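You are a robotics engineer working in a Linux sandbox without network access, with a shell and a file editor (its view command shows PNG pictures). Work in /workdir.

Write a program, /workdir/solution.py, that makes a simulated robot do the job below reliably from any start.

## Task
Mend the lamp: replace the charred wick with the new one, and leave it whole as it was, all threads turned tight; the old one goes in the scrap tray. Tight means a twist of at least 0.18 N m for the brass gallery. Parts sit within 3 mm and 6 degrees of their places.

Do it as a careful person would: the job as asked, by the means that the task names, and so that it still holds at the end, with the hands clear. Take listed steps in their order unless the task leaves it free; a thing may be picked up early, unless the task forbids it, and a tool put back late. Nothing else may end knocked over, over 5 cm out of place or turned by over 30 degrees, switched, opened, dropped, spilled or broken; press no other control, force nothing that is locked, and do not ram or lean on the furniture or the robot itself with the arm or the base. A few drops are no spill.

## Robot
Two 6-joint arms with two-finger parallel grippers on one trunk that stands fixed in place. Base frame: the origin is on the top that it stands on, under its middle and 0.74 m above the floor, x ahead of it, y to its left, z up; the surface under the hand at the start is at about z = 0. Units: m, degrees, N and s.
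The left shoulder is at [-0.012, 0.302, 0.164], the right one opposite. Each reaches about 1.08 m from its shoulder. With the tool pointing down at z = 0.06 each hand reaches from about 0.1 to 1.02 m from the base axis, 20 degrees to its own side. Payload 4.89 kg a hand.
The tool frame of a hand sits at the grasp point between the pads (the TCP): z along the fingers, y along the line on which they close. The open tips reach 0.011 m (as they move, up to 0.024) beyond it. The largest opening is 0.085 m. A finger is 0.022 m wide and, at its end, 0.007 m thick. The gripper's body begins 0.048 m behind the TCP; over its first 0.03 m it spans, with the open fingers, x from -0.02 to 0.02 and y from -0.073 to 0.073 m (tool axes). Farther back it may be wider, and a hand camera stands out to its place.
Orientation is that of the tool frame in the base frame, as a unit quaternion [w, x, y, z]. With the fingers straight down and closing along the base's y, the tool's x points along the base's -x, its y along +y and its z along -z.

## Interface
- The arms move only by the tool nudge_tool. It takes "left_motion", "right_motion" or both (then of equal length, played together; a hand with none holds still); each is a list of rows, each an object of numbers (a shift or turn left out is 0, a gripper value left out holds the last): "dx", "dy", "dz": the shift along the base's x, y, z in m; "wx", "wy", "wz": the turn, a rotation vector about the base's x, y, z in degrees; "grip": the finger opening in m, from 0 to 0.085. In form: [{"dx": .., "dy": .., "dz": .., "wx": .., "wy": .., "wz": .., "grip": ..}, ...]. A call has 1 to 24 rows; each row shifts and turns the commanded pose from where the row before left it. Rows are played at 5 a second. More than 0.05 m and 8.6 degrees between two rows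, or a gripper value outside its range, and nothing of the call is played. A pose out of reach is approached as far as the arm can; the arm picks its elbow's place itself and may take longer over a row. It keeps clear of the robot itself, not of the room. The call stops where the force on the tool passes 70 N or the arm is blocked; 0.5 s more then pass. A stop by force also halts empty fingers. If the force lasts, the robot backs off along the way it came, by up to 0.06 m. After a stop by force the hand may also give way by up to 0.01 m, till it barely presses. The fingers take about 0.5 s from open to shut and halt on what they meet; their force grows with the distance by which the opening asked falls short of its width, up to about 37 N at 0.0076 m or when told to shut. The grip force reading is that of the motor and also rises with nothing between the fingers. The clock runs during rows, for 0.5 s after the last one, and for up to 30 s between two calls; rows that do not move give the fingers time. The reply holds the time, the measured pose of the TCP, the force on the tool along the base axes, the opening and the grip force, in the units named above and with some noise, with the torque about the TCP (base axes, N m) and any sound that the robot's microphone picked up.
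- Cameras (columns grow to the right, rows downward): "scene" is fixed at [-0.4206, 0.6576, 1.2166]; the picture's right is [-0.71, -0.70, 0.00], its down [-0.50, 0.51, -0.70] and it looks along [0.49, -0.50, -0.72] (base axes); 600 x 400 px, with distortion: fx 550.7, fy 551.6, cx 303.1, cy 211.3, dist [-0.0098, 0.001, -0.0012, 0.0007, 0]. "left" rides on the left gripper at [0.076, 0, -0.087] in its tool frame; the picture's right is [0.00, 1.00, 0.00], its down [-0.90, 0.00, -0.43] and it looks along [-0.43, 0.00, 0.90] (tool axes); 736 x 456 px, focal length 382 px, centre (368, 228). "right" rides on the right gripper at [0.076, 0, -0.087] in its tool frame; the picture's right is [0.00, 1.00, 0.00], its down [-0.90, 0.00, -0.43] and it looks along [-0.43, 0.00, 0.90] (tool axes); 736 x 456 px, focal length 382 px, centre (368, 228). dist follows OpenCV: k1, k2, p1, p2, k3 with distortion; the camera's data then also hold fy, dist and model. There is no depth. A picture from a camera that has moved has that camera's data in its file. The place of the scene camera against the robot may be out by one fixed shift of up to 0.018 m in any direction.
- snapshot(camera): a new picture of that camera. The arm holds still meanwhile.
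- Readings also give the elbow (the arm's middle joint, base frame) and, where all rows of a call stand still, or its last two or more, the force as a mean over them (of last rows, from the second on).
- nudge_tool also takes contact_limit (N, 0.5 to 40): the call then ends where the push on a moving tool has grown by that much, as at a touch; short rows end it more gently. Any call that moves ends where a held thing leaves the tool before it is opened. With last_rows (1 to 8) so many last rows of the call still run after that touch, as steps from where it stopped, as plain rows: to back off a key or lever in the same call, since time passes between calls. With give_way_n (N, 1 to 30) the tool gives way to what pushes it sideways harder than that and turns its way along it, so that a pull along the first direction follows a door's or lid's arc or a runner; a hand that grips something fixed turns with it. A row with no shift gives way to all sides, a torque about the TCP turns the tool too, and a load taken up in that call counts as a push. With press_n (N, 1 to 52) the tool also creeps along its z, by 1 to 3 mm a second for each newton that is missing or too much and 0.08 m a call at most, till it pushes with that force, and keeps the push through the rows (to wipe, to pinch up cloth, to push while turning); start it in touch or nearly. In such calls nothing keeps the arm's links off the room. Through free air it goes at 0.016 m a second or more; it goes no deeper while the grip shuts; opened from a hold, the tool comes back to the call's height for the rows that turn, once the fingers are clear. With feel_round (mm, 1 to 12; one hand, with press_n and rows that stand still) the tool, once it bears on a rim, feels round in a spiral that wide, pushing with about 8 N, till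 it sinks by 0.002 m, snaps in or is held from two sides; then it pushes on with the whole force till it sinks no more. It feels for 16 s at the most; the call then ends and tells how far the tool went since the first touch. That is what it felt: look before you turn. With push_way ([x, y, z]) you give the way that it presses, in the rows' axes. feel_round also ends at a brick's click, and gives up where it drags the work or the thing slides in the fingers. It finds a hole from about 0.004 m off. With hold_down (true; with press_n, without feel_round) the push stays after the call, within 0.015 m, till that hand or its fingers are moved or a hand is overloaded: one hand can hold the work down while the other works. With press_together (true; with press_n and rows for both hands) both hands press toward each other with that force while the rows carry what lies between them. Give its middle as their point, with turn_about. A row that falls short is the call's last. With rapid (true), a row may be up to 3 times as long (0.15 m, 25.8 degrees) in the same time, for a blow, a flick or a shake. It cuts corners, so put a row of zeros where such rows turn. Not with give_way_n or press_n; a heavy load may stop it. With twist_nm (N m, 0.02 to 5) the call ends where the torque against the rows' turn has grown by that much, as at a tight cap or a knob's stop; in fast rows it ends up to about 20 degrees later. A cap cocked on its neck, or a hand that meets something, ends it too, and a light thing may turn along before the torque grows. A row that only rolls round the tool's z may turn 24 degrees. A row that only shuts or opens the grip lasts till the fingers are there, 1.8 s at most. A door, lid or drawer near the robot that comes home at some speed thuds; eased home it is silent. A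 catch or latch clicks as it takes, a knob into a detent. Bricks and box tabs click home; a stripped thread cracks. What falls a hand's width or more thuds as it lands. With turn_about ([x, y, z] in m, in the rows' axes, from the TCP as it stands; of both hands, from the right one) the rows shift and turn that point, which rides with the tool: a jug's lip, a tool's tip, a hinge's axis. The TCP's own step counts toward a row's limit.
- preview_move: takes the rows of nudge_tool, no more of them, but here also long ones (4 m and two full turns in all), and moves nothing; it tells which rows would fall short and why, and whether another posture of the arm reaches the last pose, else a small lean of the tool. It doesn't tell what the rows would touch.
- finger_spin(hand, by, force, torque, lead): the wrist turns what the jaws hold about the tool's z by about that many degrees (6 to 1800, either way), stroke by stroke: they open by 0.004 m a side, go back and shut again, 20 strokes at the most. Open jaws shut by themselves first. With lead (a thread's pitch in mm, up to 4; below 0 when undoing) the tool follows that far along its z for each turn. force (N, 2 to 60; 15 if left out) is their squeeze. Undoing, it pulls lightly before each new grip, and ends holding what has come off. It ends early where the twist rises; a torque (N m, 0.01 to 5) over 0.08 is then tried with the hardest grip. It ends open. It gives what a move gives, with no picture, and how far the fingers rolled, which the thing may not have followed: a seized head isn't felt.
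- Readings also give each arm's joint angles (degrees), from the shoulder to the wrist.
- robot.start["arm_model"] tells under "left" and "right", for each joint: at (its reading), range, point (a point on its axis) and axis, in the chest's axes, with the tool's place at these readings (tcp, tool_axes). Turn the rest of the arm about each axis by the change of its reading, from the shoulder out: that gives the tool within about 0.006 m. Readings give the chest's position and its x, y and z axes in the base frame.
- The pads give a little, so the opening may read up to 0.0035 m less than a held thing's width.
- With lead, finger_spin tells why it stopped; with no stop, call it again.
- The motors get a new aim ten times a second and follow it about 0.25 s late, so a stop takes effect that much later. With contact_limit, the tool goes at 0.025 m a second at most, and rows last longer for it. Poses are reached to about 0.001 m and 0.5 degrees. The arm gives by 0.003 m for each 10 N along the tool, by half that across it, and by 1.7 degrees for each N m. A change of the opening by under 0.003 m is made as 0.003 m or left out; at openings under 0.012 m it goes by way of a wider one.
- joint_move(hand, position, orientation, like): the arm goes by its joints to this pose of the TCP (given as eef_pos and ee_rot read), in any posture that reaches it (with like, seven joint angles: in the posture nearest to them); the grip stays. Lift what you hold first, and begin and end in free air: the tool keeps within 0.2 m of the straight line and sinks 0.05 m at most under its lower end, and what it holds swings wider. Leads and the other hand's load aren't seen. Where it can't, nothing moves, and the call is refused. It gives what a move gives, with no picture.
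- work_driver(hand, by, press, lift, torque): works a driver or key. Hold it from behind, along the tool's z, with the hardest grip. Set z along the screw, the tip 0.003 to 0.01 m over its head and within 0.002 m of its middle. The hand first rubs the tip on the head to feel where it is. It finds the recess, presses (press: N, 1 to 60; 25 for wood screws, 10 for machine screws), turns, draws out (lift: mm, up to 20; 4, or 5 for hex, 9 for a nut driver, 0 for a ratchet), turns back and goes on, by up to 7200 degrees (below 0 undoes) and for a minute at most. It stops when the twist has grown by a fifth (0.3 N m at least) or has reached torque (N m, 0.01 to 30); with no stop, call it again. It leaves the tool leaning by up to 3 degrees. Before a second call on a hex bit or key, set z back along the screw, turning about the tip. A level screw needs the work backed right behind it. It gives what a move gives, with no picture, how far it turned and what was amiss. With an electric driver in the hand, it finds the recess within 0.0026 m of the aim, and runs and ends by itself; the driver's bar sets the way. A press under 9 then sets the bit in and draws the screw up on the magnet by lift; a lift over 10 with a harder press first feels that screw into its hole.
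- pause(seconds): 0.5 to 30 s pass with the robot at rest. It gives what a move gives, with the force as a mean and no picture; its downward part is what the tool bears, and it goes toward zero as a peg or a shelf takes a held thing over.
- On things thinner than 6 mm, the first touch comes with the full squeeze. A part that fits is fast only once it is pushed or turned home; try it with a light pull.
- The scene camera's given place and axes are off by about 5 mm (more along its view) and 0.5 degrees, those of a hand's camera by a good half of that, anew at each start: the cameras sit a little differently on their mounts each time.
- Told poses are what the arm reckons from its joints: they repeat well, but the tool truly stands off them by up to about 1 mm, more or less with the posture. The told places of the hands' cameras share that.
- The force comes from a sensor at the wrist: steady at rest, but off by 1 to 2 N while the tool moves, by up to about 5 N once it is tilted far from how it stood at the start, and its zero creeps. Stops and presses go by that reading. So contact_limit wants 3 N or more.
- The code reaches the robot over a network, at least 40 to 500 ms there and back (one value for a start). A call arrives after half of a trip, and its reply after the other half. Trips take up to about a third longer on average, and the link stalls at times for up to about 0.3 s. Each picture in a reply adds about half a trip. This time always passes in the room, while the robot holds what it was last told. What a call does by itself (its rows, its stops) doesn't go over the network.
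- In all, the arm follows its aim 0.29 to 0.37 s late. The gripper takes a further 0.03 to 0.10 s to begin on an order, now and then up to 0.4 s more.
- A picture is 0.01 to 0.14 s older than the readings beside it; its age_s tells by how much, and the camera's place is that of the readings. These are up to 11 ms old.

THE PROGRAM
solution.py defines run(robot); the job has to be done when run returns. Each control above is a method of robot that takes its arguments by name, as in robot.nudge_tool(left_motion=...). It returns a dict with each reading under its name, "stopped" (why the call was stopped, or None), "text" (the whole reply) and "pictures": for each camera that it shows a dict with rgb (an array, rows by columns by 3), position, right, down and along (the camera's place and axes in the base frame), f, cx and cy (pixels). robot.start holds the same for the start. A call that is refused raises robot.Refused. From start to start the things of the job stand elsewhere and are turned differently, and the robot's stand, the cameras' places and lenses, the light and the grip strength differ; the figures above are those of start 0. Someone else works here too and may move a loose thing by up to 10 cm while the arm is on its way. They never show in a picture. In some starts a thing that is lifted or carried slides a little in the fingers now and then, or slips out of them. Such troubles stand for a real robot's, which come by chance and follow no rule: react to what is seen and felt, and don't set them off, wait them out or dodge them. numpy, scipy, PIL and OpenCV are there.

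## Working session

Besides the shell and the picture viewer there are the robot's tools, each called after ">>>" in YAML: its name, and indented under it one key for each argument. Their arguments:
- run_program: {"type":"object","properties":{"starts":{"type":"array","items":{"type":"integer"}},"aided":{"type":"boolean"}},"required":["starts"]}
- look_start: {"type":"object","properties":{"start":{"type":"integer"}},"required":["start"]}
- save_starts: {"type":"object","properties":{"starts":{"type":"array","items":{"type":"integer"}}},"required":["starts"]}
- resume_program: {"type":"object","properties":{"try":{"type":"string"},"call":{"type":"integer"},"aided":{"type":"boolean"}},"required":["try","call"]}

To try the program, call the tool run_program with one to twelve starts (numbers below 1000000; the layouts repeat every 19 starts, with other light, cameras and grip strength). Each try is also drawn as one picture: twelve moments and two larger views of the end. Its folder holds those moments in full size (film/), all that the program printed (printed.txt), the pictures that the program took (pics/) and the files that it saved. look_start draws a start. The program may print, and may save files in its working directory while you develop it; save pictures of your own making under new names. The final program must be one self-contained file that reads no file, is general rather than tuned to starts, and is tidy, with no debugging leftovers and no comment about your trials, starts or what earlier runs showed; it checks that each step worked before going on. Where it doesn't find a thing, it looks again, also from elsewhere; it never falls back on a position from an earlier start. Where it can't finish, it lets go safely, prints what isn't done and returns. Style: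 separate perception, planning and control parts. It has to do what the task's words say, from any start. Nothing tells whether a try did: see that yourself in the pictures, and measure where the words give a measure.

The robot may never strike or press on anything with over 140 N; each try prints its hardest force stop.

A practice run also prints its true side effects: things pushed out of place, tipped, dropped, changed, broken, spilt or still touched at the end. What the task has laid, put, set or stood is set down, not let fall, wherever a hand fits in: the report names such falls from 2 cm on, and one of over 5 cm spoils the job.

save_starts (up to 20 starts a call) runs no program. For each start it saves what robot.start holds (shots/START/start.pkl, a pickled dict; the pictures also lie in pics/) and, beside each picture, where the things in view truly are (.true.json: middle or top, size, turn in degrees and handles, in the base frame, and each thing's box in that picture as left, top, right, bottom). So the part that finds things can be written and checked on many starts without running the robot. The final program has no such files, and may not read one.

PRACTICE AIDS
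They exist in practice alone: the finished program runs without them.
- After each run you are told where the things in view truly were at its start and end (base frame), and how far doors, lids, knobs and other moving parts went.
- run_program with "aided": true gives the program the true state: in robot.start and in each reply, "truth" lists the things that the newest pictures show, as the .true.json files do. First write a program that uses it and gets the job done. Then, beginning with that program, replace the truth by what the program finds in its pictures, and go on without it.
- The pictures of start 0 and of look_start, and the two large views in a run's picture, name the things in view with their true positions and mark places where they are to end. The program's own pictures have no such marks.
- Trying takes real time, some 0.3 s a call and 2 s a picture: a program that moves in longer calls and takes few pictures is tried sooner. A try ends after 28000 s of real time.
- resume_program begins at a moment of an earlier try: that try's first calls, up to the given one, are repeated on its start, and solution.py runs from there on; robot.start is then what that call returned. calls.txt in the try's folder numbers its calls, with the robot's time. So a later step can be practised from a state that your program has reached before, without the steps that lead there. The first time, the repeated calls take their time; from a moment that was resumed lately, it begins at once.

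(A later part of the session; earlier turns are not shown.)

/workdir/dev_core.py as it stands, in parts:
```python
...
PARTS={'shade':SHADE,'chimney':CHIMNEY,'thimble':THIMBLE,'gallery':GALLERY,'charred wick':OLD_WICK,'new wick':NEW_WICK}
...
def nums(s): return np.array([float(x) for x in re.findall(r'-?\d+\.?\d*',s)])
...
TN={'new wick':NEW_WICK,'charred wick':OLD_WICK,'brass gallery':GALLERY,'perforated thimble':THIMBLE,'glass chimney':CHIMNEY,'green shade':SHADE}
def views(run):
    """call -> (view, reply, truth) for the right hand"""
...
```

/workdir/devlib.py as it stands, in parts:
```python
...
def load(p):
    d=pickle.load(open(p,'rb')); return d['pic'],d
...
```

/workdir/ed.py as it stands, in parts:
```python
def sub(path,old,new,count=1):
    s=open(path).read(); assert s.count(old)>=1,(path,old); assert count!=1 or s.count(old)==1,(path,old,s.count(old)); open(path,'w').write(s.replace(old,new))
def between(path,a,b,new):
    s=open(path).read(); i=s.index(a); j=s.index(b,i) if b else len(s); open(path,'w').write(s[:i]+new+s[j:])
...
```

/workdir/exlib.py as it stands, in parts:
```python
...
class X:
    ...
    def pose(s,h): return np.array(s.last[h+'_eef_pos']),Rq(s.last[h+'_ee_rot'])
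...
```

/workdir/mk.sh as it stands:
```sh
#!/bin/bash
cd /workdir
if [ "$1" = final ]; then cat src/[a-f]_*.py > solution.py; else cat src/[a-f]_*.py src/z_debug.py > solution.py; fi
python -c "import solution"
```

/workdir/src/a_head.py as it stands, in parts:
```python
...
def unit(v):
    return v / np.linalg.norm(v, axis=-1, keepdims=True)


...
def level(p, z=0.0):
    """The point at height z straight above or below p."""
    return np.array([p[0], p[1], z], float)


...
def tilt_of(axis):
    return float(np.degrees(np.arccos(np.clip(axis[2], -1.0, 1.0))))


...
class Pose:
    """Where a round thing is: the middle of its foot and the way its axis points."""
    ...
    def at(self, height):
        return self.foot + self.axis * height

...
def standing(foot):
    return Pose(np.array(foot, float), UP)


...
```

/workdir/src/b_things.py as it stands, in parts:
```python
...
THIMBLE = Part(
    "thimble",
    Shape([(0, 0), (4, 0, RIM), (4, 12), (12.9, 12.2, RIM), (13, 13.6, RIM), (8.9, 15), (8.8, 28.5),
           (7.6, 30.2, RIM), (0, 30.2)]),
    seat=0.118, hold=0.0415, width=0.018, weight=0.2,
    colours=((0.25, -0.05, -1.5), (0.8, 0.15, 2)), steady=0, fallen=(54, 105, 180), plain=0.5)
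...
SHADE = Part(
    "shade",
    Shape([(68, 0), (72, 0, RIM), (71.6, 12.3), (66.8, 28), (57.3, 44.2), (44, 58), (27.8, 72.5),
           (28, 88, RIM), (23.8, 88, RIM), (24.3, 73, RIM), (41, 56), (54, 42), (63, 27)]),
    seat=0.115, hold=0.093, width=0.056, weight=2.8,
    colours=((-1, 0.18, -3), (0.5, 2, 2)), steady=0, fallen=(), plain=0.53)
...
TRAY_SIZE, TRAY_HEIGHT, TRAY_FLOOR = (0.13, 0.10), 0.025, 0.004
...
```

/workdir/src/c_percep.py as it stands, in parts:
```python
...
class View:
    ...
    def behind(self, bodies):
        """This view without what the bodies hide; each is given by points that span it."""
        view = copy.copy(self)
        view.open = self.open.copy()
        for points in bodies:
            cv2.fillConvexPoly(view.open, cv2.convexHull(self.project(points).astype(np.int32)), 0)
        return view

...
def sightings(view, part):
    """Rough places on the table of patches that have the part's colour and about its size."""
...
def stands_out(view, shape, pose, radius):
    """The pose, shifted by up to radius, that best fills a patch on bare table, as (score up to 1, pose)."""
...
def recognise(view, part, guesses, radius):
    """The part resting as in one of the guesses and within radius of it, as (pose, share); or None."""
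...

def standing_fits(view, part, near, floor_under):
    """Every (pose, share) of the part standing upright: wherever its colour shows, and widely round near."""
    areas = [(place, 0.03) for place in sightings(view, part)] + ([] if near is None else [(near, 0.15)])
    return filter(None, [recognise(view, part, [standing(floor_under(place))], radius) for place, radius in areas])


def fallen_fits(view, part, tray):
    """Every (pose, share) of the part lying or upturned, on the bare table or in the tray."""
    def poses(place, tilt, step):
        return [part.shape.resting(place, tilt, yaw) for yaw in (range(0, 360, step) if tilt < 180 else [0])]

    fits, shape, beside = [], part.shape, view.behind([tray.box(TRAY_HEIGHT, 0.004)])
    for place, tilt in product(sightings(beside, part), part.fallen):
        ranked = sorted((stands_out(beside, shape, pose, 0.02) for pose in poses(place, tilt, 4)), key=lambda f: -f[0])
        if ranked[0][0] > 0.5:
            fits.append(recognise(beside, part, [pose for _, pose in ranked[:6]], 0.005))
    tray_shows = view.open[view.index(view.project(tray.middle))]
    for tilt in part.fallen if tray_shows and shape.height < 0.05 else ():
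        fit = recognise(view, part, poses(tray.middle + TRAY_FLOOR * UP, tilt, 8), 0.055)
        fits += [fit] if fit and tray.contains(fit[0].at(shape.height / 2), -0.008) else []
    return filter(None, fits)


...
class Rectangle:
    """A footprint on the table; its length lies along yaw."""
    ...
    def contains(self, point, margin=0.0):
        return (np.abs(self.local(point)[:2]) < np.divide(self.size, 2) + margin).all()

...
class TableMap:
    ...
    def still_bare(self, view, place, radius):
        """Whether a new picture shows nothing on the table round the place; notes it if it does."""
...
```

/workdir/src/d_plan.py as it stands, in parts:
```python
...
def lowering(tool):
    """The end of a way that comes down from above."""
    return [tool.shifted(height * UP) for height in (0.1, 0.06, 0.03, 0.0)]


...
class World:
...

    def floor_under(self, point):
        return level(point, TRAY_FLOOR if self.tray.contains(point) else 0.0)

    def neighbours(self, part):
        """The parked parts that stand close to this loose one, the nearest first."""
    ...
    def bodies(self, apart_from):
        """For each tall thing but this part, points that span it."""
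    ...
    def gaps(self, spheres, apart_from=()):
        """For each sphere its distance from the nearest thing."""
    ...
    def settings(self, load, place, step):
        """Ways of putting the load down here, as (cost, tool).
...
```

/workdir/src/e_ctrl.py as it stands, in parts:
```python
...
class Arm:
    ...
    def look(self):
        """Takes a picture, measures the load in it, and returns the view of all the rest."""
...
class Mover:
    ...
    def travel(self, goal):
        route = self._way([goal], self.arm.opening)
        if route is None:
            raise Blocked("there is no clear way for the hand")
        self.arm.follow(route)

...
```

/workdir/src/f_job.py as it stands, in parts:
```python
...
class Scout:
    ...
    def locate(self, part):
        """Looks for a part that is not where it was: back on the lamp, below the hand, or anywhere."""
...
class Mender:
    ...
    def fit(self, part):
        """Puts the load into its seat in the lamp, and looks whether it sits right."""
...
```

```bash
cd /workdir; cat src/f_job.py
```

```text
# ---------------------------------------------------------------------------
# The job
# ---------------------------------------------------------------------------

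class Scout:
    """Finds things with the hands' cameras and keeps the world up to date."""
    OUTLOOKS = (("right", (0.36, -0.30, 0.42), 90), ("left", (0.33, 0.10, 0.44), -75),
                ("left", (0.22, 0.10, 0.44), 30), ("left", (0.42, 0.50, 0.50), 90),
                ("right", (0.33, -0.20, 0.42), -90), ("right", (0.22, 0.02, 0.42), -90))
    QUARTERS = ((0.2, -0.05), (0.1, 0.15), (0.3, 0.2), (0.48, 0.0), (0.45, -0.3), (0.25, -0.3), (0.35, -0.55))

    def __init__(self, mover):
        self.mover, self.arm, self.world = mover, mover.arm, mover.world
        self.doubt = MOUNT_DOUBT

    def survey(self):
        """Looks over the table from both hands and notes where everything is."""
        world, views = self.world, []
        for side, position, azimuth in self.OUTLOOKS:
            arm = self.arm if side == "right" else self.mover.other
            arm.follow(arm.linkage.sweep(arm.aim, Tool(np.array(position), facing(azimuth)), 0.045))
            views.append(arm.look())
        self.mover.rest_other()
        world.table = TableMap(views)
        x = world.table.points[..., 0]
        leaflet, clear = world.table.find_rectangle(LEAFLET_SIZE, range(-135, -44, 2), (x > 0.2) & (x < 0.55), True)
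        world.leaflet = leaflet if clear > 1.0 else None
        if not any(self.find_lamp(view) for view in views):
            self.search("lamp", self.find_lamp)
        if not self.find_tray(*views):
            self.search("scrap tray", self.find_tray)
        if not self.find_loose(NEW_WICK, views):
            self.search(NEW_WICK.name, lambda view: self.find_loose(NEW_WICK, [view]))

    def calibrate(self):
        """Finds the hand camera's true mount by looking at the lamp from all round."""
        arm, world = self.arm, self.world
        for _ in range(3):
            self.look_at_lamp(0.36)
            views = []
            for k, roll in enumerate(np.linspace(*world.free_rolls(0.29, Arm.WIDE)[::-1], 7)):
                arm.follow(arm.linkage.sweep(arm.aim, world.over_lamp(0.36 if k % 2 else 0.29, roll), 0.04))
                views.append(arm.look())
            mount, lamp, share = calibrate(views, world.lamp_shape, world.lamp)
            if share > 0.48:
                arm.mount, world.lamp, self.doubt = mount, lamp, 0.0
                return
        raise Trouble("the hand's camera could not be checked against the lamp")

    def search(self, name, find, near=None):
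        """Looks from all round the place, and then over the whole table, till find takes a view."""
        places = [] if near is None else [(near, 0.2, azimuth) for azimuth in (0, 120, 240)]
        places += [(place, 0.32, azimuth) for azimuth in (-90, 90) for place in self.QUARTERS]
        for place, height, azimuth in places:
            options = [(abs(swing) / 45 + 15 * rise + 25 * back,
                        Tool(level(place, height + rise) + back * heading(azimuth + swing), facing(azimuth + swing)))
                       for swing in (0, -45, 45) for rise in (0.0, 0.06, 0.12) for back in (0.0, 0.08, 0.16)]
            try:
                self.mover.go_to_best(options)
            except Blocked:
                continue
            if find(self.arm.look()):
                return
        raise Trouble(f"the {name} is not to be found")

    def find_lamp(self, view):
        """Notes the lamp's place if the view shows it."""
        world = self.world
        areas = [(place, 0.06) for place in sightings(view, SHADE) if SHADE in world.fitted]
        if world.lamp is not None:
            areas = [(world.lamp.foot, 0.025)] + areas + [(world.lamp.foot, 0.15)]
        for place, radius in areas:
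            pose, share = upright(view, world.lamp_shape, place, radius, self.doubt)
            if share > 0.42:
                world.lamp = standing(level(pose.foot))
                return True
        return False

    def find_tray(self, *views):
        """Notes the tray's place if the views show it."""
        world, rims = self.world, TableMap(views, TRAY_HEIGHT)
        taken = [world.lamp.foot, np.zeros(3), self.arm.linkage.shoulder, self.mover.other.linkage.shoulder]
        taken += [world.loose[SHADE].foot] if SHADE in world.loose else []
        allowed = np.all([np.linalg.norm(rims.points - level(place), axis=2) > 0.1 for place in taken], axis=0)
        tray, clear = rims.find_rectangle(TRAY_SIZE, range(0, 180, 4), allowed)
        if clear > 1.3:
            world.tray = tray
        return clear > 1.3

    def find_loose(self, part, views, near=None):
        """Notes the part's pose if the views show it standing or lying on the table."""
        world = self.world
        views = [view.behind(world.bodies(part)) for view in views]
        for fits_in in (lambda view: standing_fits(view, part, near, world.floor_under),
                        lambda view: fallen_fits(view, part, world.tray)):
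            fits = [(share, pose) for view in views for pose, share in fits_in(view)
                    if world.gaps(np.r_[pose.at(part.shape.height / 2), 0][None], (part,))[0] > 0.005]
            if fits:
                world.loose[part] = max(fits, key=lambda fit: fit[0])[1]
                return True
        return False

    def locate(self, part):
        """Looks for a part that is not where it was: back on the lamp, below the hand, or anywhere."""
        world, near = self.world, self.arm.tool.position
        by_lamp = np.linalg.norm((near - world.lamp.foot)[:2]) < 0.05

        def find(view):
            if by_lamp and in_lamp(view, part, world.lamp):
                world.fitted.append(part)
                return True
            return self.find_loose(part, [view], near)

        world.forget(part)
        if world.clearance([self.arm.tool], Arm.WIDE) > 0.005:
            self.arm.open_to(Arm.WIDE)
        if not find(self.arm.look()):
            self.search(part.name, find, near)

    def is_in_place(self, part):
        """Whether a new picture shows the loose part about where it is thought to be; notes its exact pose."""
        known = self.world.loose[part]
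        fit = recognise(self.arm.look(), part, [known], 0.012)
        if fit:
            self.world.loose[part] = fit[0]
        return bool(fit) and np.linalg.norm(fit[0].foot - known.foot) < 0.008

    def look_at_lamp(self, height):
        """Goes over the lamp and notes its exact place, following it if it has been moved."""
        world = self.world
        for _ in range(4):
            before = world.lamp
            self.mover.go_over(before.foot, height, (FONT,))
            view = self.arm.look()
            if not self.find_lamp(view):
                self.search("lamp", self.find_lamp, before.foot)
            elif np.linalg.norm(world.lamp.foot - before.foot) < 0.008:
                return view
        raise Trouble("the lamp's place is not certain")

    def look_past_shade(self, height):
        """Goes over the lamp with the shade, which hides it from there, after a look from beside."""
        arm, world, before = self.arm, self.world, self.world.lamp
        places = [(level(before.foot, height) + 0.2 * heading(azimuth + side) + 0.06 * heading(azimuth), azimuth)
                  for azimuth in range(0, 360, 30) for side in (-90, 90)]
        self.mover.go_to_best([(np.linalg.norm(place - arm.aim.position), Tool(place, facing(azimuth)))
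                               for place, azimuth in places])
        if not self.find_lamp(arm.look()):
            self.search("lamp", self.find_lamp, before.foot)
        if np.linalg.norm(world.lamp.foot - before.foot) < 0.003:
            world.lamp = before
        self.mover.go_over(world.lamp.foot, height, (FONT,))
        arm.look()

    def look_at_top(self):
        """The pose of the lamp's topmost part, or None if it is gone."""
        world, part = self.world, self.world.fitted[-1]
        self.arm.open_to(Arm.WIDE)
        view = self.look_at_lamp(max(part.seat + part.hold + 0.06, world.lamp_shape.height + 0.04))
        return in_lamp(view, part, world.lamp)

    def look_at_tray(self):
        """Goes over the tray and notes its exact place, following it if it has been moved."""
        world = self.world
        for _ in range(4):
            before = world.tray
            self.mover.go_over(before.middle, 0.27)
            if not self.find_tray(self.arm.look()):
                self.search("scrap tray", self.find_tray, before.middle)
            elif np.linalg.norm(world.tray.middle - before.middle) < 0.02:
                return
        raise Trouble("the scrap tray's place is not certain")


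class Mender:
    """Does the job with the right hand; the left one only helps to look."""
    ATTEMPTS = 8
    ASKEW = 6.0              # a part that leans more in the fingers is taken anew before it is fitted
    TIGHT, FIRM = 0.22, 0.28  # twists on the gallery in N m: enough, and aimed for

    def __init__(self, robot):
        self.arm = Arm(robot, "right")
        self.world = World(self.arm.linkage)
        self.mover = Mover(self.arm, Arm(robot, "left"), self.world)
        self.scout = Scout(self.mover)
        self.steps = [(f"take off the {part.name}", part, self.park) for part in (SHADE, CHIMNEY, THIMBLE, GALLERY)]
        self.steps += [("put the charred wick in the scrap tray", OLD_WICK, self.scrap)]
        self.steps += [(f"fit the {part.name}", part, self.fit)
                       for part in (NEW_WICK, GALLERY, THIMBLE, CHIMNEY, SHADE)]

    def mend(self):
        self.scout.survey()
        self.scout.calibrate()
        while self.steps:
            self.carry(*self.steps[0][1:])
            del self.steps[0]
        self.review()
        self.mover.withdraw()

    def review(self):
        """Makes sure that the charred wick is still in the tray."""
        self.scout.look_at_tray()
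        if not self.scout.is_in_place(OLD_WICK):
            self.scout.locate(OLD_WICK)
        if not self.world.tray.contains(self.world.loose[OLD_WICK].at(SLEEVE.height / 2)):
            self.carry(OLD_WICK, self.scrap)

    def give_up(self, reason):
        """Sets down what is held, takes the hand away and tells what is left."""
        print(f"Stopped: {reason}.")
        for step in (self.back_off, self.set_aside, self.mover.withdraw):
            try:
                step()
            except Trouble as trouble:
                print(f"While clearing up: {trouble}.")
        print("Not done: " + ("; ".join(step[0] for step in self.steps) or "the last look over the work") + ".")

    def carry(self, part, put, make_room=True):
        """Takes the part from wherever it is and puts it where it belongs, trying again after trouble."""
        for attempt in range(self.ATTEMPTS):
            try:
                if attempt:
                    self.back_off()
                if self.arm.load is None:
                    self.take(part)
                put(part)
                return
            except Trouble as trouble:
                print(f"Setback: {trouble}.")
                if make_room and isinstance(trouble, Blocked) and part in self.world.loose:
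                    for neighbour in self.world.neighbours(part)[:1]:
                        self.carry(neighbour, self.park, make_room=False)
        raise Trouble(f"there were too many setbacks with the {part.name}")

    def back_off(self):
        """Draws the hand back from where a step failed; only a load that is free comes along."""
        arm = self.arm
        if arm.load is None or arm.load.part in self.world.fitted:
            arm.let_go()
        if self.world.clearance([arm.tool], arm.opening, arm.load) < 0.04 or arm.tool.position[2] < 0.15:
            arm.slide(-0.06 * arm.tool.rotation[:, 2], 0.005, 8.0)

    def set_aside(self):
        if self.arm.load:
            self.park(self.arm.load.part)

    # Taking

    def take(self, part):
        if part not in self.world.fitted and part not in self.world.loose:
            self.scout.locate(part)
        if part in self.world.fitted:
            self.take_from_lamp(part)
        else:
            self.take_from_table(part)

    def close_in(self, part, pose, grasp):
        """Lowers the open fingers round the part and grips it."""
        arm = self.arm
        arm.open_to(part.width + 0.02)
        way = max(0.05, (grasp.position - arm.aim.position) @ grasp.rotation[:, 2])
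        arm.move(grasp.backed(way))
        met = arm.slide(way * grasp.rotation[:, 2], 0.005, 5.0)
        if met and np.linalg.norm(arm.tool.position - grasp.position) > 0.003:
            raise Trouble(f"the fingers met something beside the {part.name}")
        arm.grip(part, pose)

    def take_from_lamp(self, part):
        arm, world = self.arm, self.world
        pose = self.scout.look_at_top()
        if pose is None:
            world.forget(part)
            raise Trouble(f"the {part.name} does not show on the lamp")
        if world.is_seated(part, pose):
            pose = standing(level(world.lamp.foot, part.seat))
        if part is GALLERY and pose.foot[2] < GALLERY.seat + THREAD_RISE + 0.003:
            self.unscrew(pose.foot[2] - GALLERY.seat)
        else:
            self.close_in(part, pose, grasp_of(part, pose, bearing(arm.aim.rotation[:, 0])))
        self.lift_out(part)

    def lift_out(self, part):
        """Draws the load up till it is clear of the lamp; leaves it there if it sticks."""
        arm, world, start = self.arm, self.world, self.arm.tool
        world.forget(part)
        if arm.slide((world.lamp_shape.height + 0.004 - arm.carried.foot[2]) * UP, 0.005, part.weight + 3.5):
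            world.fitted.append(part)
            arm.slide(min(start.position[2] - arm.tool.position[2], -0.001) * UP, 0.002, 12.0)
            raise Trouble(f"the {part.name} does not come off")
        arm.slide(0.016 * UP, 0.008)

    def take_from_table(self, part):
        arm, world = self.arm, self.world
        for _ in range(4):
            pose = world.loose[part]
            grasp = self.mover.choose(grasps(part, pose), entering, part.width + 0.02, (part,))
            arm.open_to(part.width + 0.02)
            self.mover.travel(grasp.backed(0.15))
            if self.scout.is_in_place(part):
                arm.move(grasp.following(pose, world.loose[part]).backed(0.06))
                if self.scout.is_in_place(part):
                    break
                arm.move(grasp.backed(0.15))
            self.scout.locate(part)
        else:
            raise Trouble(f"the {part.name}'s place is not certain")
        grasp = grasp.following(pose, world.loose[part])
        self.close_in(part, world.loose.pop(part), grasp)
        arm.slide(-0.03 * grasp.rotation[:, 2], 0.005)
        arm.move(grasp.backed(0.12))

    # Putting

    def set_down(self, part, options):
        """Lowers the load at the best of the (cost, tool) options till it rests there, and lets go."""
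        arm, world = self.arm, self.world
        setting = self.mover.choose(options, lowering, part.width + 0.014)
        pose = setting.to_base(arm.load.pose)
        middle = pose.at(part.shape.height / 2)
        self.mover.travel(lowering(setting)[0])
        view = arm.look()
        if not world.tray.contains(middle) and not world.table.still_bare(view, level(middle), part.shape.radius + 0.02):
            raise Trouble(f"the place meant for the {part.name} is taken")
        arm.move(arm.load.setting(pose, setting.rotation).shifted(0.02 * UP))
        if not arm.slide(-0.028 * UP, 0.002, 3.0) or abs(arm.carried.foot[2] - pose.foot[2]) > 0.008:
            raise Trouble(f"the {part.name} did not come to rest")
        world.loose[part] = pose if tilt_of(pose.axis) > 30 else standing(world.floor_under(pose.foot))
        arm.let_go()
        arm.slide(-0.06 * arm.tool.rotation[:, 2], 0.01)
        if not self.scout.is_in_place(part):
            self.scout.locate(part)

    def park(self, part):
        """Puts the load on a free spot of the table."""
        self.set_down(part, [(0.2 * k + cost, tool) for k, spot in enumerate(self.world.free_spots(part))
                             for cost, tool in self.world.settings(self.arm.load, spot, 15)])

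    def scrap(self, part):
        """Puts the load into the tray, near its middle."""
        world = self.world
        self.scout.look_at_tray()
        spots = [world.tray.point(*offset) for offset in product((0, -0.03, 0.03), (0, -0.016, 0.016))]
        self.set_down(part, [(cost + 30 * np.linalg.norm(spot - world.tray.middle), tool) for spot in spots
                             for cost, tool in world.settings(self.arm.load, world.floor_under(spot), 45)])
        if not world.tray.contains(world.loose[part].at(part.shape.height / 2)):
            raise Trouble(f"the {part.name} is not in the tray")

    def straighten(self, part):
        """Sets the load down and takes it anew till it sits straight in the fingers."""
        for _ in range(6):
            if self.arm.load.lean > self.ASKEW:
                self.park(part)
                self.take(part)

    def fit(self, part):
        """Puts the load into its seat in the lamp, and looks whether it sits right."""
        arm, world = self.arm, self.world
        self.straighten(part)
        if not any(self.insert(part, 0.00045 * np.sqrt(k) * heading(137.5 * k)) for k in range(12)):
            self.park(part)
            self.scout.look_at_lamp(world.lamp_shape.height + 0.06)
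            raise Trouble(f"the {part.name} does not go into its seat")
        world.fitted.append(part)
        if part is GALLERY:
            self.screw_tight()
        arm.let_go()
        arm.slide(0.06 * UP, 0.01)
        pose = self.scout.look_at_top()
        if pose is None or not world.is_seated(part, pose):
            raise Trouble(f"the {part.name} does not sit right")

    def insert(self, part, offset):
        """Lowers the load onto the lamp, off its axis by offset; draws it up again unless it goes right in."""
        arm, world, top = self.arm, self.world, self.world.lamp_shape.height
        look = self.scout.look_past_shade if part is SHADE else self.scout.look_at_lamp
        look(top + 0.027 + arm.load.pose.foot[2])
        if arm.load.lean > self.ASKEW:
            raise Trouble(f"the {part.name} sits askew in the fingers")
        seat = part.seat + (THREAD_RISE if part is GALLERY else 0.0)
        arm.move(arm.load.setting(standing(level(world.lamp.foot + offset, top + 0.008)), arm.aim.rotation))
        met = arm.slide((seat - 0.005 - arm.carried.foot[2]) * UP, 0.003, 3.5)
        if met and arm.carried.foot[2] >= seat + 0.003:
            arm.look()  # the load may have slid down in the fingers
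        if met and arm.carried.foot[2] < seat + 0.003:
            return True
        self.lift_out(part)
        return False

    # The gallery's thread

    def grip_gallery(self, undone, roll):
        """Takes a new grip on the gallery, which is turned out of its thread by undone."""
        arm = self.arm
        pose = standing(level(self.world.lamp.foot, GALLERY.seat + THREAD_RISE * np.clip(undone / THREAD_TURN, 0, 1)))
        grasp, holding = self.world.over_lamp(pose.foot[2] + GALLERY.hold, roll), arm.load is not None
        if holding:
            arm.let_go()
        arm.twist(roll - arm.linkage.roll(arm.aim), 18.0)
        if holding:
            arm.move(grasp)
            arm.grip(GALLERY, pose)
        else:
            self.close_in(GALLERY, pose, grasp)

    def firm_push(self):
        """A push that keeps the lamp from turning along, and that the grip can bear."""
        return float(np.clip(0.5 * self.arm.reading("grip_force"), 8.0, 20.0))

    def unscrew(self, rise):
        """Turns the gallery, which stands this high over its seat, out of its thread and keeps hold of it."""
        arm = self.arm
        low, high = self.world.free_rolls(GALLERY.seat + GALLERY.hold, GALLERY.width + 0.02)
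        undone = max(rise - 0.001, 0.0) / THREAD_RISE * THREAD_TURN
        self.grip_gallery(undone, low)
        undone += arm.twist(40, 3.0, press_n=self.firm_push())[0]
        if abs(arm.torque) > self.TIGHT:
            raise Trouble("the gallery does not come loose")
        for _ in range(16):
            undone += arm.twist(high - arm.roll, 18.0, press_n=5.0)[0]
            if undone > THREAD_TURN + 60:
                return
            self.grip_gallery(undone, low)
        raise Trouble("the gallery does not turn")

    def screw_tight(self):
        """Spins the gallery down its thread, then turns it on in small steps till it is tight."""
        arm = self.arm
        low, high = self.world.free_rolls(GALLERY.seat + GALLERY.hold, GALLERY.width + 0.02)
        undone, met, twists = THREAD_TURN, False, [0.0]
        while undone > 80 and not met:
            self.grip_gallery(undone, high)
            far, met = arm.twist(-min(high - low, undone - 70), 14.5, press_n=8.0, twist_nm=0.15)
            undone -= max(far, 5.0)
        self.grip_gallery(undone, high)
        while twists[-1] < self.FIRM and min(twists[-4:]) < self.TIGHT:
            if undone < -400:
                raise Trouble("the gallery does not come tight")
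            if arm.roll < low + 4:
                self.grip_gallery(undone, high)
            arm.twist(-4, 4.0, press_n=self.firm_push())
            undone -= 4
            twists.append(arm.torque)


def run(robot):
    mender = Mender(robot)
    try:
        mender.mend()
    except Trouble as trouble:
        mender.give_up(trouble)
    else:
        print("The lamp is mended, and the charred wick is in the scrap tray.")
```

```bash
cd /workdir; cat dev_core.py; echo ------; cat t10.py; echo ------; cat t15.py; echo -----; cat topple.py; echo ----; cat ed.py; ls runs | tr '\n' ' '
```

```text
import sys,glob,time,os
from devlib import *
exec(''.join(open(f).read() for f in sorted(glob.glob('/workdir/src/[a-d]_*.py'))))
np.set_printoptions(suppress=True,precision=2,linewidth=200)
PARTS={'shade':SHADE,'chimney':CHIMNEY,'thimble':THIMBLE,'gallery':GALLERY,'charred wick':OLD_WICK,'new wick':NEW_WICK}
def rtool(r,s='right'):
    q=r[s+'_ee_rot']; return Tool(np.array(r[s+'_eef_pos']),Rotation.from_quat(list(q[1:])+[q[0]]).as_matrix())
def dtool(d,s='right'): return rtool(d['read'],s)
def mkview(path,s='right',mount=np.zeros(6),tc=None):
    p,d=load(path); return View(p,mount,tc).behind(finger_screens(dtool(d,s),d['read'][s+'_opening'])),d
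def tr(d,name):
    t=[t for t in d['truth'] if t['name']==name and 'centre' in t]
    return np.array([t[0]['centre'][0],t[0]['centre'][1],t[0]['foot_top_z'][0]]) if t else None
def shots(run):
    """call number -> (side, picture, reply)"""
    start,log=pickle.load(open(run+'/log.pkl','rb'))[:2]
    files=[f for f in sorted(glob.glob(run+'/pics/*.png'),key=lambda f:int(os.path.basename(f).split('_')[0])) if '/000_' not in f]
    snaps=[]; last=start
    for i,(n,kw,r) in enumerate(log):
        if 'right_eef_pos' in r: last=r
        if n=='snapshot': snaps.append((i+1,kw,{**last,**r}))
    out={}
    for f,(i,kw,r) in zip(files[-len(snaps):],snaps):
        s=kw['camera']; p=dict(r['pictures'][s]); p['rgb']=cv2.imread(f)[:,:,::-1].copy(); out[i]=(s,p,r)
    return out
def draw(view,shape,pose,zoom=4,pad=12,box=None):
    pts,n=view.outline(shape,pose,2.0)
    px=view.project(pose.foot+pts@tipped(pose.axis).T)
    im=np.ascontiguousarray(view.rgb[:,:,::-1]).copy(); im[view.open==0,0]+=40
    im=cv2.resize(im,None,fx=zoom,fy=zoom,interpolation=cv2.INTER_CUBIC)
    im=(255*(im/255.)**0.75).astype(np.uint8)
    for q in (px+0.5)*zoom-0.5: cv2.circle(im,(int(round(q[0])),int(round(q[1]))),1,(0,0,255),-1)
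    lo=np.maximum(((px.min(0)-pad)*zoom).astype(int),0); hi=((px.max(0)+pad)*zoom).astype(int)
    if box: lo,hi=np.array(box[:2])*zoom,np.array(box[2:])*zoom
    return im[lo[1]:hi[1],lo[0]:hi[0]]
import re
def nums(s): return np.array([float(x) for x in re.findall(r'-?\d+\.?\d*',s)])
def mount_of(run): return nums([l for l in open(run+'/printed.txt') if l.startswith('mount')][0])[:6]/([1000]*3+[1]*3)
TN={'new wick':NEW_WICK,'charred wick':OLD_WICK,'brass gallery':GALLERY,'perforated thimble':THIMBLE,'glass chimney':CHIMNEY,'green shade':SHADE}
def views(run):
    """call -> (view, reply, truth) for the right hand"""
    S=shots(run); m=mount_of(run); tc=None; out={}
    for k in sorted(S):
        s,p,r=S[k]
        if s!='right': continue
        if tc is None: tc=View(p).table_colour
        out[k]=((lambda p=p,r=r,tc=tc:View(p,m,tc).behind(finger_screens(rtool(r),r['right_opening']))),r,{t['name']:t for t in (r.get('truth') or []) if 'centre' in t})
    return out
------
from dev_core import *
L=pickle.load(open('viz/lying.pkl','rb')); ims=[]
for run,name,calls,foot,axis in L:
    V=views(run); part=TN[name]; pose=Pose(foot,axis); sh=part.shape
    l=[l for l in open(run+'/printed.txt') if l.startswith('  tray True')][0]; n=nums(l); 
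    tray=Rectangle(level(n[:3]),n[3],TRAY_SIZE)
    for k in calls:
        v=V[k][0](); t=time.process_time(); fits=list(fallen_fits(v,part,tray))
        print(run[-3:],name[-7:],k,'true out %.2f'%stands_out(v,sh,pose,0.003)[0],'t %.1f'%(time.process_time()-t),[('%.2f'%q,'%.2f'%stands_out(v,sh,p,0)[0],((p.at(sh.height/2)-pose.at(sh.height/2))*1000).round(1).tolist(),round(np.degrees(np.arccos(np.clip(p.axis@unit(pose.axis),-1,1))))) for p,q in fits])
------
from dev_core import *
V=views('runs/028_start208'); tray=Rectangle(np.array([.242,-.18,0]),59,TRAY_SIZE); sh=THIMBLE.shape
for k in sorted(V):
    if k<297: continue
    v=V[k][0](); t=time.process_time(); fits=list(fallen_fits(v,THIMBLE,tray)); st=list(standing_fits(v,THIMBLE,None,level))
    print(k,'t %.1f'%(time.process_time()-t),[('%.2f'%q,'%.2f'%stands_out(v,sh,p,0)[0],(p.at(sh.height/2)*1000).round(1).tolist(),round(tilt_of(p.axis))) for p,q in fits+st])
-----

_rng=np.random.default_rng()
def topple(self,part):
    self.straighten(part)
    tilt={THIMBLE:22,CHIMNEY:26,NEW_WICK:48,GALLERY:66}.get(part)
    yaw=_rng.uniform(0,360); print('>> TOPPLE',part.name,yaw)
    self.set_down(part,[(0.2*k+abs(d)/30,self.arm.load.setting(part.shape.resting(spot,tilt,yaw+d),facing(yaw+d+s))) for k,spot in enumerate(self.world.free_spots(part)) for d in range(-180,180,30) for s in (0,180)])
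def upright_park(self,part):
    self.straighten(part); self.park(part)
Mender.topple=topple; Mender.upright_park=upright_park
_init=Mender.__init__
def init(self,r):
    _init(self,r); S=lambda p,f:(p.name,p,f)
    self.steps=[S(NEW_WICK,self.topple),S(NEW_WICK,self.upright_park),S(SHADE,self.park),S(CHIMNEY,self.topple),S(CHIMNEY,self.upright_park),S(THIMBLE,self.topple),S(THIMBLE,self.fit),S(CHIMNEY,self.topple),S(CHIMNEY,self.fit)]
Mender.__init__=init
Mender.review=lambda self:None
----
def sub(path,old,new,count=1):
    s=open(path).read(); assert s.count(old)>=1,(path,old); assert count!=1 or s.count(old)==1,(path,old,s.count(old)); open(path,'w').write(s.replace(old,new))
def between(path,a,b,new):
    s=open(path).read(); i=s.index(a); j=s.index(b,i) if b else len(s); open(path,'w').write(s[:i]+new+s[j:])
A,B,C,D,E_,F,Z=('src/a_head.py','src/b_things.py','src/c_percep.py','src/d_plan.py','src/e_ctrl.py','src/f_job.py','src/z_debug.py')
002_start11 003_start11 004_start11 005_start11 006_start11 007_start11 008_start11 009_start11 010_start11 011_start11 012_start11 013_start11 014_start1 014_start16 014_start20 014_start35 015_start17 016_start38 016_start39 016_start40 016_start41 016_start42 016_start43 016_start44 016_start45 016_start46 016_start47 017_start48 017_start49 017_start50 017_start51 017_start52 017_start53 017_start54 017_start56 018_start58 019_start57 019_start59 019_start60 019_start61 019_start62 019_start63 019_start64 019_start65 019_start66 019_start67 019_start68 019_start69 020_start70 021_start57 021_start62 021_start65 021_start67 021_start69 021_start71 021_start72 021_start73 021_start74 021_start75 021_start77 021_start78 022_start65 022_start71 023_start80 023_start81 023_start84 023_start88 023_start90 023_start93 024_start106 024_start93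 024_start96 025_start106 025_start93 026_start106 026_start93 027_start97 027_start98 027_start99 028_start200 028_start201 028_start202 028_start203 028_start204 028_start205 028_start206 028_start207 028_start208 028_start209 
```

```bash
cd /workdir; cat > t16.py <<'EOF'
from dev_core import *
def trayof(run):
    l=[l for l in open(run+'/printed.txt') if l.startswith('  tray True')][0]; n=nums(l); return Rectangle(level(n[:3]),n[3],TRAY_SIZE)
def allfits(v,part,tray,near):
    return list(standing_fits(v,part,near,level))+list(fallen_fits(v,part,tray))
def show(tag,v,part,tray,near):
    sh=part.shape; t=time.process_time(); F=[(q,stands_out(v,sh,p,0)[0],round(tilt_of(p.axis)),round(1000*np.linalg.norm((p.at(sh.height/2)-near)[:2]))) for p,q in allfits(v,part,tray,near)]
    F.sort(key=lambda f:-f[0]-f[1])
    print(tag,'eye %.2f'%np.linalg.norm(v.eye-near),'t %.1f'%(time.process_time()-t),' | '.join('%.2f+%.2f t%d d%d'%f for f in F[:5]),flush=True)
if __name__=='__main__':
  mode=sys.argv[1]
  if mode=='up':
    run='runs/028_start208'; V=views(run); tray=trayof(run)
    near=None
    for k in sorted(V):
        if k<297: continue
        v=V[k][0]()
        if near is None:
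            f=[p for p,q in fallen_fits(v,THIMBLE,tray) if tilt_of(p.axis)>150]
            if not f: continue
            near=f[0].at(0.015); print(near)
        show('up %d'%k,v,THIMBLE,tray,near)
  if mode=='ly':
    for run,name,calls,foot,axis in pickle.load(open('viz/lying.pkl','rb')):
        V=views(run); part=TN[name]; pose=Pose(foot,axis)
        for k in calls: show('%s %s t%d %d'%(run[-3:],name[-7:],tilt_of(unit(axis)),k),V[k][0](),part,trayof(run),pose.at(part.shape.height/2))
  if mode=='st':
    for run in sys.argv[2:]:
        V=views(run); L=open(run+'/printed.txt').read().split('\n'); tray=trayof(run); last=0
        for l in L:
            m=re.match(r'   #(\d+)',l)
            if m: last=int(m.group(1))
            if l.startswith('  inplace') and 'True' in l:
                part=[p for n,p in PARTS.items() if n in l][0]
                if part in (SHADE,): continue
                k=min(x for x in V if x>last); near=nums(l)[:3]/1000
                show('%s %s %d'%(run[-3:],part.name[-7:],k),V[k][0](),part,tray,near)
EOF
(python t16.py up > viz/o1.txt; python t16.py ly > viz/o2.txt) & python t16.py st runs/028_start201 runs/028_start205 > viz/o3.txt; wait; cat viz/o1.txt viz/o2.txt viz/o3.txt
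```

```text
[ 0.45 -0.36  0.02]
up 297 eye 0.29 t 0.9 0.74+0.90 t180 d0 | 0.61+0.84 t0 d2 | 0.61+0.83 t0 d2 | 0.55+0.86 t54 d2
up 299 eye 0.29 t 1.1 0.77+0.89 t180 d0 | 0.52+0.86 t54 d2
up 305 eye 0.27 t 0.7 0.74+0.81 t180 d1 | 0.59+0.79 t54 d6 | 0.61+0.75 t0 d3 | 0.61+0.74 t0 d3 | 0.57+0.75 t105 d5
up 307 eye 0.18 t 1.4 0.57+0.75 t180 d1 | 0.47+0.84 t54 d6 | 0.33+0.80 t105 d7
up 319 eye 0.27 t 0.7 0.67+0.81 t180 d1 | 0.55+0.80 t54 d6 | 0.54+0.77 t0 d2 | 0.54+0.77 t0 d2 | 0.47+0.75 t105 d5
up 321 eye 0.18 t 1.4 0.58+0.75 t180 d1 | 0.46+0.85 t54 d7 | 0.35+0.81 t105 d7
up 333 eye 0.27 t 0.7 0.69+0.80 t180 d0 | 0.59+0.78 t54 d6 | 0.58+0.78 t0 d3 | 0.57+0.78 t0 d3 | 0.50+0.74 t105 d6
up 335 eye 0.27 t 0.7 0.71+0.80 t180 d0 | 0.61+0.79 t54 d6 | 0.62+0.76 t0 d3 | 0.61+0.76 t0 d3 | 0.51+0.76 t105 d5
up 340 eye 0.27 t 2.6 0.82+0.92 t180 d0 | 0.79+0.89 t0 d1 | 0.78+0.89 t0 d1 | 0.60+0.84 t54 d2 | 0.33+0.61 t105 d3
up 342 eye 0.18 t 1.3 0.84+0.92 t180 d0 | 0.47+0.86 t54 d2 | 0.39+0.65 t105 d4
up 345 eye 0.27 t 2.9 0.83+0.91 t180 d0 | 0.74+0.89 t0 d1 | 0.74+0.89 t0 d1 | 0.55+0.85 t54 d2 | 0.31+0.60 t105 d3
up 350 eye 0.27 t 2.7 0.82+0.92 t180 d0 | 0.76+0.90 t0 d1 | 0.76+0.90 t0 d1 | 0.57+0.85 t54 d2 | 0.32+0.60 t105 d4
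up 352 eye 0.18 t 1.3 0.84+0.92 t180 d0 | 0.59+0.88 t0 d1 | 0.55+0.88 t0 d1 | 0.46+0.86 t54 d2 | 0.35+0.65 t105 d4
up 363 eye 0.27 t 2.7 0.81+0.91 t180 d1 | 0.70+0.89 t0 d1 | 0.70+0.89 t0 d1 | 0.56+0.84 t54 d2 | 0.35+0.61 t105 d4
up 365 eye 0.18 t 1.3 0.80+0.92 t180 d0 | 0.48+0.86 t54 d2 | 0.32+0.67 t105 d4
up 368 eye 0.27 t 2.8 0.86+0.91 t180 d0 | 0.76+0.89 t0 d1 | 0.75+0.89 t0 d1 | 0.55+0.86 t54 d2 | 0.41+0.61 t105 d4
up 373 eye 0.27 t 2.6 0.85+0.91 t180 d0 | 0.68+0.89 t0 d1 | 0.68+0.89 t0 d1 | 0.52+0.85 t54 d2 | 0.40+0.61 t105 d4
up 375 eye 0.18 t 1.3 0.79+0.92 t180 d0 | 0.55+0.88 t0 d2 | 0.55+0.88 t0 d2 | 0.56+0.85 t54 d2
up 386 eye 0.27 t 2.6 0.85+0.92 t180 d2 | 0.78+0.88 t0 d2 | 0.78+0.88 t0 d2 | 0.58+0.83 t54 d3
up 388 eye 0.18 t 1.3 0.84+0.92 t180 d1 | 0.56+0.88 t0 d2 | 0.55+0.88 t0 d2 | 0.50+0.85 t54 d2
up 399 eye 0.27 t 2.6 0.86+0.91 t180 d2 | 0.73+0.89 t0 d3 | 0.73+0.89 t0 d3 | 0.59+0.84 t54 d4 | 0.42+0.61 t105 d5
up 401 eye 0.19 t 1.3 0.82+0.93 t180 d2 | 0.57+0.89 t0 d3 | 0.55+0.89 t0 d3 | 0.50+0.86 t54 d2 | 0.34+0.65 t105 d5
up 412 eye 0.27 t 2.6 0.81+0.91 t180 d2 | 0.77+0.89 t0 d3 | 0.77+0.89 t0 d3 | 0.56+0.84 t54 d4
up 414 eye 0.18 t 1.3 0.82+0.93 t180 d2 | 0.48+0.86 t54 d3 | 0.34+0.65 t105 d5
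up 417 eye 0.27 t 2.8 0.81+0.92 t180 d2 | 0.69+0.90 t0 d2 | 0.69+0.90 t0 d2 | 0.58+0.84 t54 d4 | 0.39+0.60 t105 d5
up 422 eye 0.27 t 2.7 0.81+0.92 t180 d2 | 0.75+0.90 t0 d2 | 0.75+0.90 t0 d2 | 0.56+0.84 t54 d3 | 0.32+0.61 t105 d5
up 424 eye 0.19 t 1.3 0.83+0.93 t180 d2 | 0.50+0.85 t54 d3
up 427 eye 0.27 t 2.8 0.83+0.92 t180 d2 | 0.74+0.89 t0 d2 | 0.73+0.89 t0 d2 | 0.53+0.84 t54 d3 | 0.54+0.00 t105 d278
up 432 eye 0.27 t 2.7 0.75+0.92 t180 d2 | 0.73+0.89 t0 d2 | 0.73+0.89 t0 d2 | 0.53+0.84 t54 d3
up 434 eye 0.19 t 1.3 0.82+0.93 t180 d2 | 0.44+0.86 t54 d3 | 0.31+0.63 t105 d6
up 437 eye 0.27 t 2.8 0.80+0.93 t180 d2 | 0.77+0.90 t0 d3 | 0.76+0.90 t0 d3 | 0.56+0.86 t54 d3 | 0.33+0.60 t105 d5
up 442 eye 0.27 t 2.6 0.79+0.92 t180 d2 | 0.79+0.90 t0 d3 | 0.79+0.89 t0 d3 | 0.53+0.86 t54 d2 | 0.33+0.60 t105 d5
up 444 eye 0.18 t 1.3 0.84+0.92 t180 d2 | 0.58+0.88 t0 d3 | 0.58+0.88 t0 d3 | 0.48+0.87 t54 d3
t93 ew wick t89 59 eye 0.17 t 1.6 0.88+0.86 t90 d1
t93 ew wick t89 61 eye 0.17 t 1.5 0.88+0.86 t90 d1
t93 ew wick t89 65 eye 0.29 t 1.5 0.62+0.82 t90 d1
t93 ew wick t89 70 eye 0.28 t 0.7 0.73+0.87 t90 d0
t93 ew wick t89 74 eye 0.30 t 0.6 0.75+0.89 t90 d0
t93 ew wick t89 78 eye 0.44 t 0.7 0.73+0.86 t90 d0
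t93 ew wick t89 95 eye 0.36 t 0.7 0.91+0.90 t90 d0
t93 ew wick t89 100 eye 0.33 t 0.5 0.94+0.88 t90 d1
t93 ew wick t89 128 eye 0.30 t 1.5 0.82+0.88 t90 d0
t93 chimney t96 123 eye 0.26 t 2.0 0.57+0.72 t96 d1
t93 chimney t96 128 eye 0.26 t 2.5 0.61+0.72 t94 d1
t93 chimney t96 133 eye 0.28 t 1.5 0.61+0.73 t96 d1
t93 chimney t96 137 eye 0.27 t 1.8 0.67+0.83 t96 d1
t93 thimble t106 197 eye 0.19 t 2.2 0.55+0.78 t106 d0 | 0.43+0.74 t54 d0 | 0.30+0.64 t54 d118
t93 thimble t106 199 eye 0.19 t 2.2 0.57+0.79 t107 d0 | 0.43+0.74 t54 d0 | 0.33+0.64 t54 d118 | 0.30+0.61 t180 d3
t93 thimble t106 204 eye 0.28 t 1.2 0.43+0.85 t105 d1
t93 thimble t106 209 eye 0.28 t 1.4 0.51+0.74 t105 d0 | 0.48+0.73 t54 d0 | 0.37+0.62 t180 d4
t93 thimble t106 213 eye 0.28 t 1.0 0.44+0.75 t105 d0 | 0.41+0.73 t54 d0
t93 thimble t106 217 eye 0.46 t 1.7 0.42+0.72 t105 d1 | 0.32+0.62 t54 d6 | 0.34+0.60 t54 d100
t93 thimble t106 229 eye 0.42 t 1.0 0.45+0.82 t105 d1 | 0.33+0.62 t54 d6
t93 thimble t106 268 eye 0.22 t 2.3 
t93 thimble t105 289 eye 0.19 t 2.1 0.35+0.64 t54 d124
t96 ew wick t89 58 eye 0.19 t 1.1 0.81+0.90 t90 d0
t96 ew wick t89 60 eye 0.19 t 1.1 0.79+0.90 t90 d0
t96 ew wick t89 98 eye 0.35 t 0.8 0.76+0.71 t90 d0
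t96 ew wick t89 103 eye 0.34 t 2.5 0.93+0.89 t89 d1
t96 ew wick t89 105 eye 0.34 t 2.6 0.91+0.89 t90 d1
t96 chimney t95 160 eye 0.43 t 1.1 0.67+0.82 t95 d1
t96 thimble t102 126 eye 0.20 t 1.7 0.56+0.80 t105 d1 | 0.40+0.73 t54 d0
t96 thimble t102 128 eye 0.20 t 1.3 0.61+0.81 t106 d1 | 0.40+0.81 t54 d2
t96 thimble t102 132 eye 0.29 t 0.6 0.54+0.76 t105 d1 | 0.33+0.69 t54 d2
t96 thimble t102 136 eye 0.29 t 0.7 0.53+0.77 t105 d1
t96 thimble t102 140 eye 0.29 t 1.1 0.43+0.81 t105 d2
t96 thimble t102 168 eye 0.40 t 2.6 0.47+0.81 t105 d1 | 0.57+0.64 t105 d529 | 0.58+0.63 t54 d529 | 0.31+0.63 t180 d5
106 ew wick t89 56 eye 0.18 t 1.1 0.95+0.89 t89 d0
106 ew wick t89 58 eye 0.18 t 1.1 0.91+0.88 t89 d0
106 ew wick t89 63 eye 0.28 t 0.7 0.72+0.90 t89 d0
106 ew wick t89 68 eye 0.30 t 0.7 0.79+0.92 t90 d0
106 ew wick t89 72 eye 0.29 t 0.7 0.74+0.90 t90 d0
106 ew wick t89 92 eye 0.28 t 0.7 
106 ew wick t89 97 eye 0.24 t 0.6 
106 chimney t95 165 eye 0.40 t 0.8 0.53+0.86 t96 d1
106 chimney t95 169 eye 0.42 t 0.8 0.47+0.85 t96 d1
106 thimble t105 142 eye 0.18 t 1.4 0.41+0.77 t106 d1 | 0.42+0.65 t54 d1
106 thimble t105 144 eye 0.18 t 1.6 0.45+0.76 t106 d1 | 0.39+0.65 t54 d1
106 thimble t105 149 eye 0.29 t 1.0 0.58+0.67 t105 d1 | 0.54+0.65 t54 d1
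106 thimble t105 153 eye 0.29 t 0.6 0.48+0.74 t105 d1
106 thimble t105 157 eye 0.29 t 0.6 0.42+0.81 t105 d1
201 chimney 76 eye 0.27 t 1.9 0.57+0.24 t0 d0 | 0.57+0.24 t0 d0
201 thimble 98 eye 0.20 t 1.5 0.81+0.92 t0 d0 | 0.81+0.92 t0 d0 | 0.56+0.85 t180 d2 | 0.52+0.87 t54 d3 | 0.43+0.79 t105 d1
201 gallery 138 eye 0.20 t 1.6 0.79+0.86 t0 d0 | 0.79+0.86 t0 d0 | 0.31+0.67 t90 d5
201 ed wick 169 eye 0.21 t 5.4 0.87+-0.00 t0 d1 | 0.53+0.10 t91 d31
201 ew wick 174 eye 0.29 t 1.0 0.90+0.89 t0 d0 | 0.90+0.89 t0 d0 | 0.34+0.65 t90 d5
201 ew wick 176 eye 0.21 t 1.3 0.94+0.92 t0 d0 | 0.94+0.92 t0 d0 | 0.36+0.71 t90 d8
201 gallery 200 eye 0.29 t 1.1 0.75+0.85 t0 d0 | 0.75+0.85 t0 d0
201 gallery 210 eye 0.29 t 3.0 0.79+0.79 t0 d0 | 0.79+0.79 t0 d0
201 gallery 212 eye 0.20 t 4.7 0.84+0.85 t0 d0 | 0.83+0.85 t0 d0 | 0.39+0.69 t90 d4
201 thimble 281 eye 0.29 t 0.7 0.84+0.91 t0 d0 | 0.84+0.91 t0 d0 | 0.62+0.91 t180 d1 | 0.50+0.84 t54 d0
201 thimble 283 eye 0.21 t 1.6 0.81+0.92 t0 d0 | 0.81+0.92 t0 d0 | 0.50+0.86 t180 d2 | 0.51+0.85 t54 d3 | 0.40+0.81 t105 d1
201 chimney 372 eye 0.36 t 1.0 0.46+0.13 t0 d0 | 0.46+0.13 t0 d0
201 chimney 374 eye 0.27 t 2.0 0.58+0.23 t0 d0 | 0.57+0.23 t0 d0
201 ed wick 429 eye 0.37 t 1.6 0.87+-0.00 t0 d1
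205 chimney 75 eye 0.27 t 2.2 0.53+0.32 t0 d0 | 0.53+0.32 t0 d0
205 thimble 95 eye 0.20 t 1.9 0.77+0.93 t0 d0 | 0.77+0.93 t0 d0 | 0.52+0.89 t54 d2 | 0.51+0.86 t180 d2 | 0.41+0.73 t105 d3
205 gallery 135 eye 0.20 t 1.8 0.77+0.85 t0 d0 | 0.77+0.85 t0 d0
205 ed wick 160 eye 0.20 t 5.0 0.81+0.00 t0 d2
205 ew wick 165 eye 0.29 t 1.1 0.79+0.85 t0 d0 | 0.78+0.85 t0 d0
205 ew wick 167 eye 0.20 t 1.8 0.93+0.91 t0 d0 | 0.93+0.91 t0 d0 | 0.31+0.69 t90 d8
205 gallery 193 eye 0.28 t 1.0 0.75+0.82 t0 d0 | 0.75+0.82 t0 d0
205 gallery 195 eye 0.20 t 1.8 0.77+0.86 t0 d0 | 0.77+0.86 t0 d0 | 0.31+0.68 t90 d5
205 thimble 261 eye 0.28 t 1.1 0.73+0.88 t0 d0 | 0.73+0.88 t0 d0 | 0.65+0.90 t180 d1 | 0.52+0.86 t54 d2
205 thimble 263 eye 0.20 t 1.5 0.79+0.94 t0 d0 | 0.79+0.94 t0 d0 | 0.54+0.88 t54 d3 | 0.49+0.86 t180 d2 | 0.41+0.83 t105 d1
205 chimney 305 eye 0.36 t 1.0 0.47+0.21 t0 d0 | 0.47+0.21 t0 d0
205 chimney 307 eye 0.27 t 2.0 0.53+0.32 t0 d0 | 0.53+0.32 t0 d0
205 ed wick 361 eye 0.36 t 2.0 0.63+0.00 t0 d1
```

```bash
cd /workdir; cat > e1.py <<'EOF'
from ed import *
between(F,"        views = [view.behind(world.bodies(part)) for view in views]\n","    def locate(self, part):",'''        fits = [(merit, pose) for view in views
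                for merit, pose in loose_fits(view.behind(world.bodies(part)), part, near, world.tray)
                if world.gaps(np.r_[pose.at(part.shape.height / 2), 0][None], (part,))[0] > 0.005]
        if fits:
            world.loose[part] = max(fits, key=lambda fit: fit[0])[1]
        return bool(fits)

''')
sub(C,'''def standing_fits(view, part, near, floor_under):
    """Every (pose, share) of the part standing upright: wherever its colour shows, and widely round near."""
    areas = [(place, 0.03) for place in sightings(view, part)] + ([] if near is None else [(near, 0.15)])
    return filter(None, [recognise(view, part, [standing(floor_under(place))], radius) for place, radius in areas])
''','''def floor_under(point, tray):
    return level(point, TRAY_FLOOR if tray.contains(point) else 0.0)


def loose_fits(view, part, near, tray):
    """Every (merit, pose) of the part that the view bears out; the merit counts its edges and its patch."""
    fits = standing_fits(view, part, near, tray) + fallen_fits(view, part, tray)
    return [(share + max(stands_out(view, part.shape, pose, 0.0)[0], 0.6), pose) for pose, share in filter(None, fits)]


def standing_fits(view, part, near, tray):
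    """What is recognised as the part standing upright: wherever its colour shows, and widely round near."""
    areas = [(place, 0.03) for place in sightings(view, part)] + ([] if near is None else [(near, 0.15)])
    return [recognise(view, part, [standing(floor_under(place, tray))], radius) for place, radius in areas]
''')
sub(C,'''    """Every (pose, share) of the part lying or upturned, on the bare table or in the tray."""''','''    """What is recognised as the part lying or upturned, on the bare table or in the tray."""''')
sub(C,"    return filter(None, fits)\n","    return fits\n")
sub(D,'''    def floor_under(self, point):
        return level(point, TRAY_FLOOR if self.tray.contains(point) else 0.0)

''','')
sub(F,"standing(world.floor_under(pose.foot))","standing(floor_under(pose.foot, world.tray))")
sub(F,"world.settings(self.arm.load, world.floor_under(spot), 45)","world.settings(self.arm.load, level(spot, TRAY_FLOOR), 45)")
sub(F,'''        middle = pose.at(part.shape.height / 2)
        self.mover.travel(lowering(setting)[0])
        view = arm.look()
        if not world.tray.contains(middle) and not world.table.still_bare(view, level(middle), part.shape.radius + 0.02):
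''','''        place = level(pose.at(part.shape.height / 2))
        self.mover.travel(lowering(setting)[0])
        view = arm.look()
        if not world.tray.contains(place) and not world.table.still_bare(view, place, part.shape.radius + 0.02):
''')
EOF
python e1.py; ./mk.sh; awk 'length>120{print FILENAME": "FNR}' src/[a-f]*.py; grep -n floor_under src/*.py
```

```text
src/c_percep.py:283:def floor_under(point, tray):
src/c_percep.py:296:    return [recognise(view, part, [standing(floor_under(place, tray))], radius) for place, radius in areas]
src/f_job.py:326:        world.loose[part] = pose if tilt_of(pose.axis) > 30 else standing(floor_under(pose.foot, world.tray))
```

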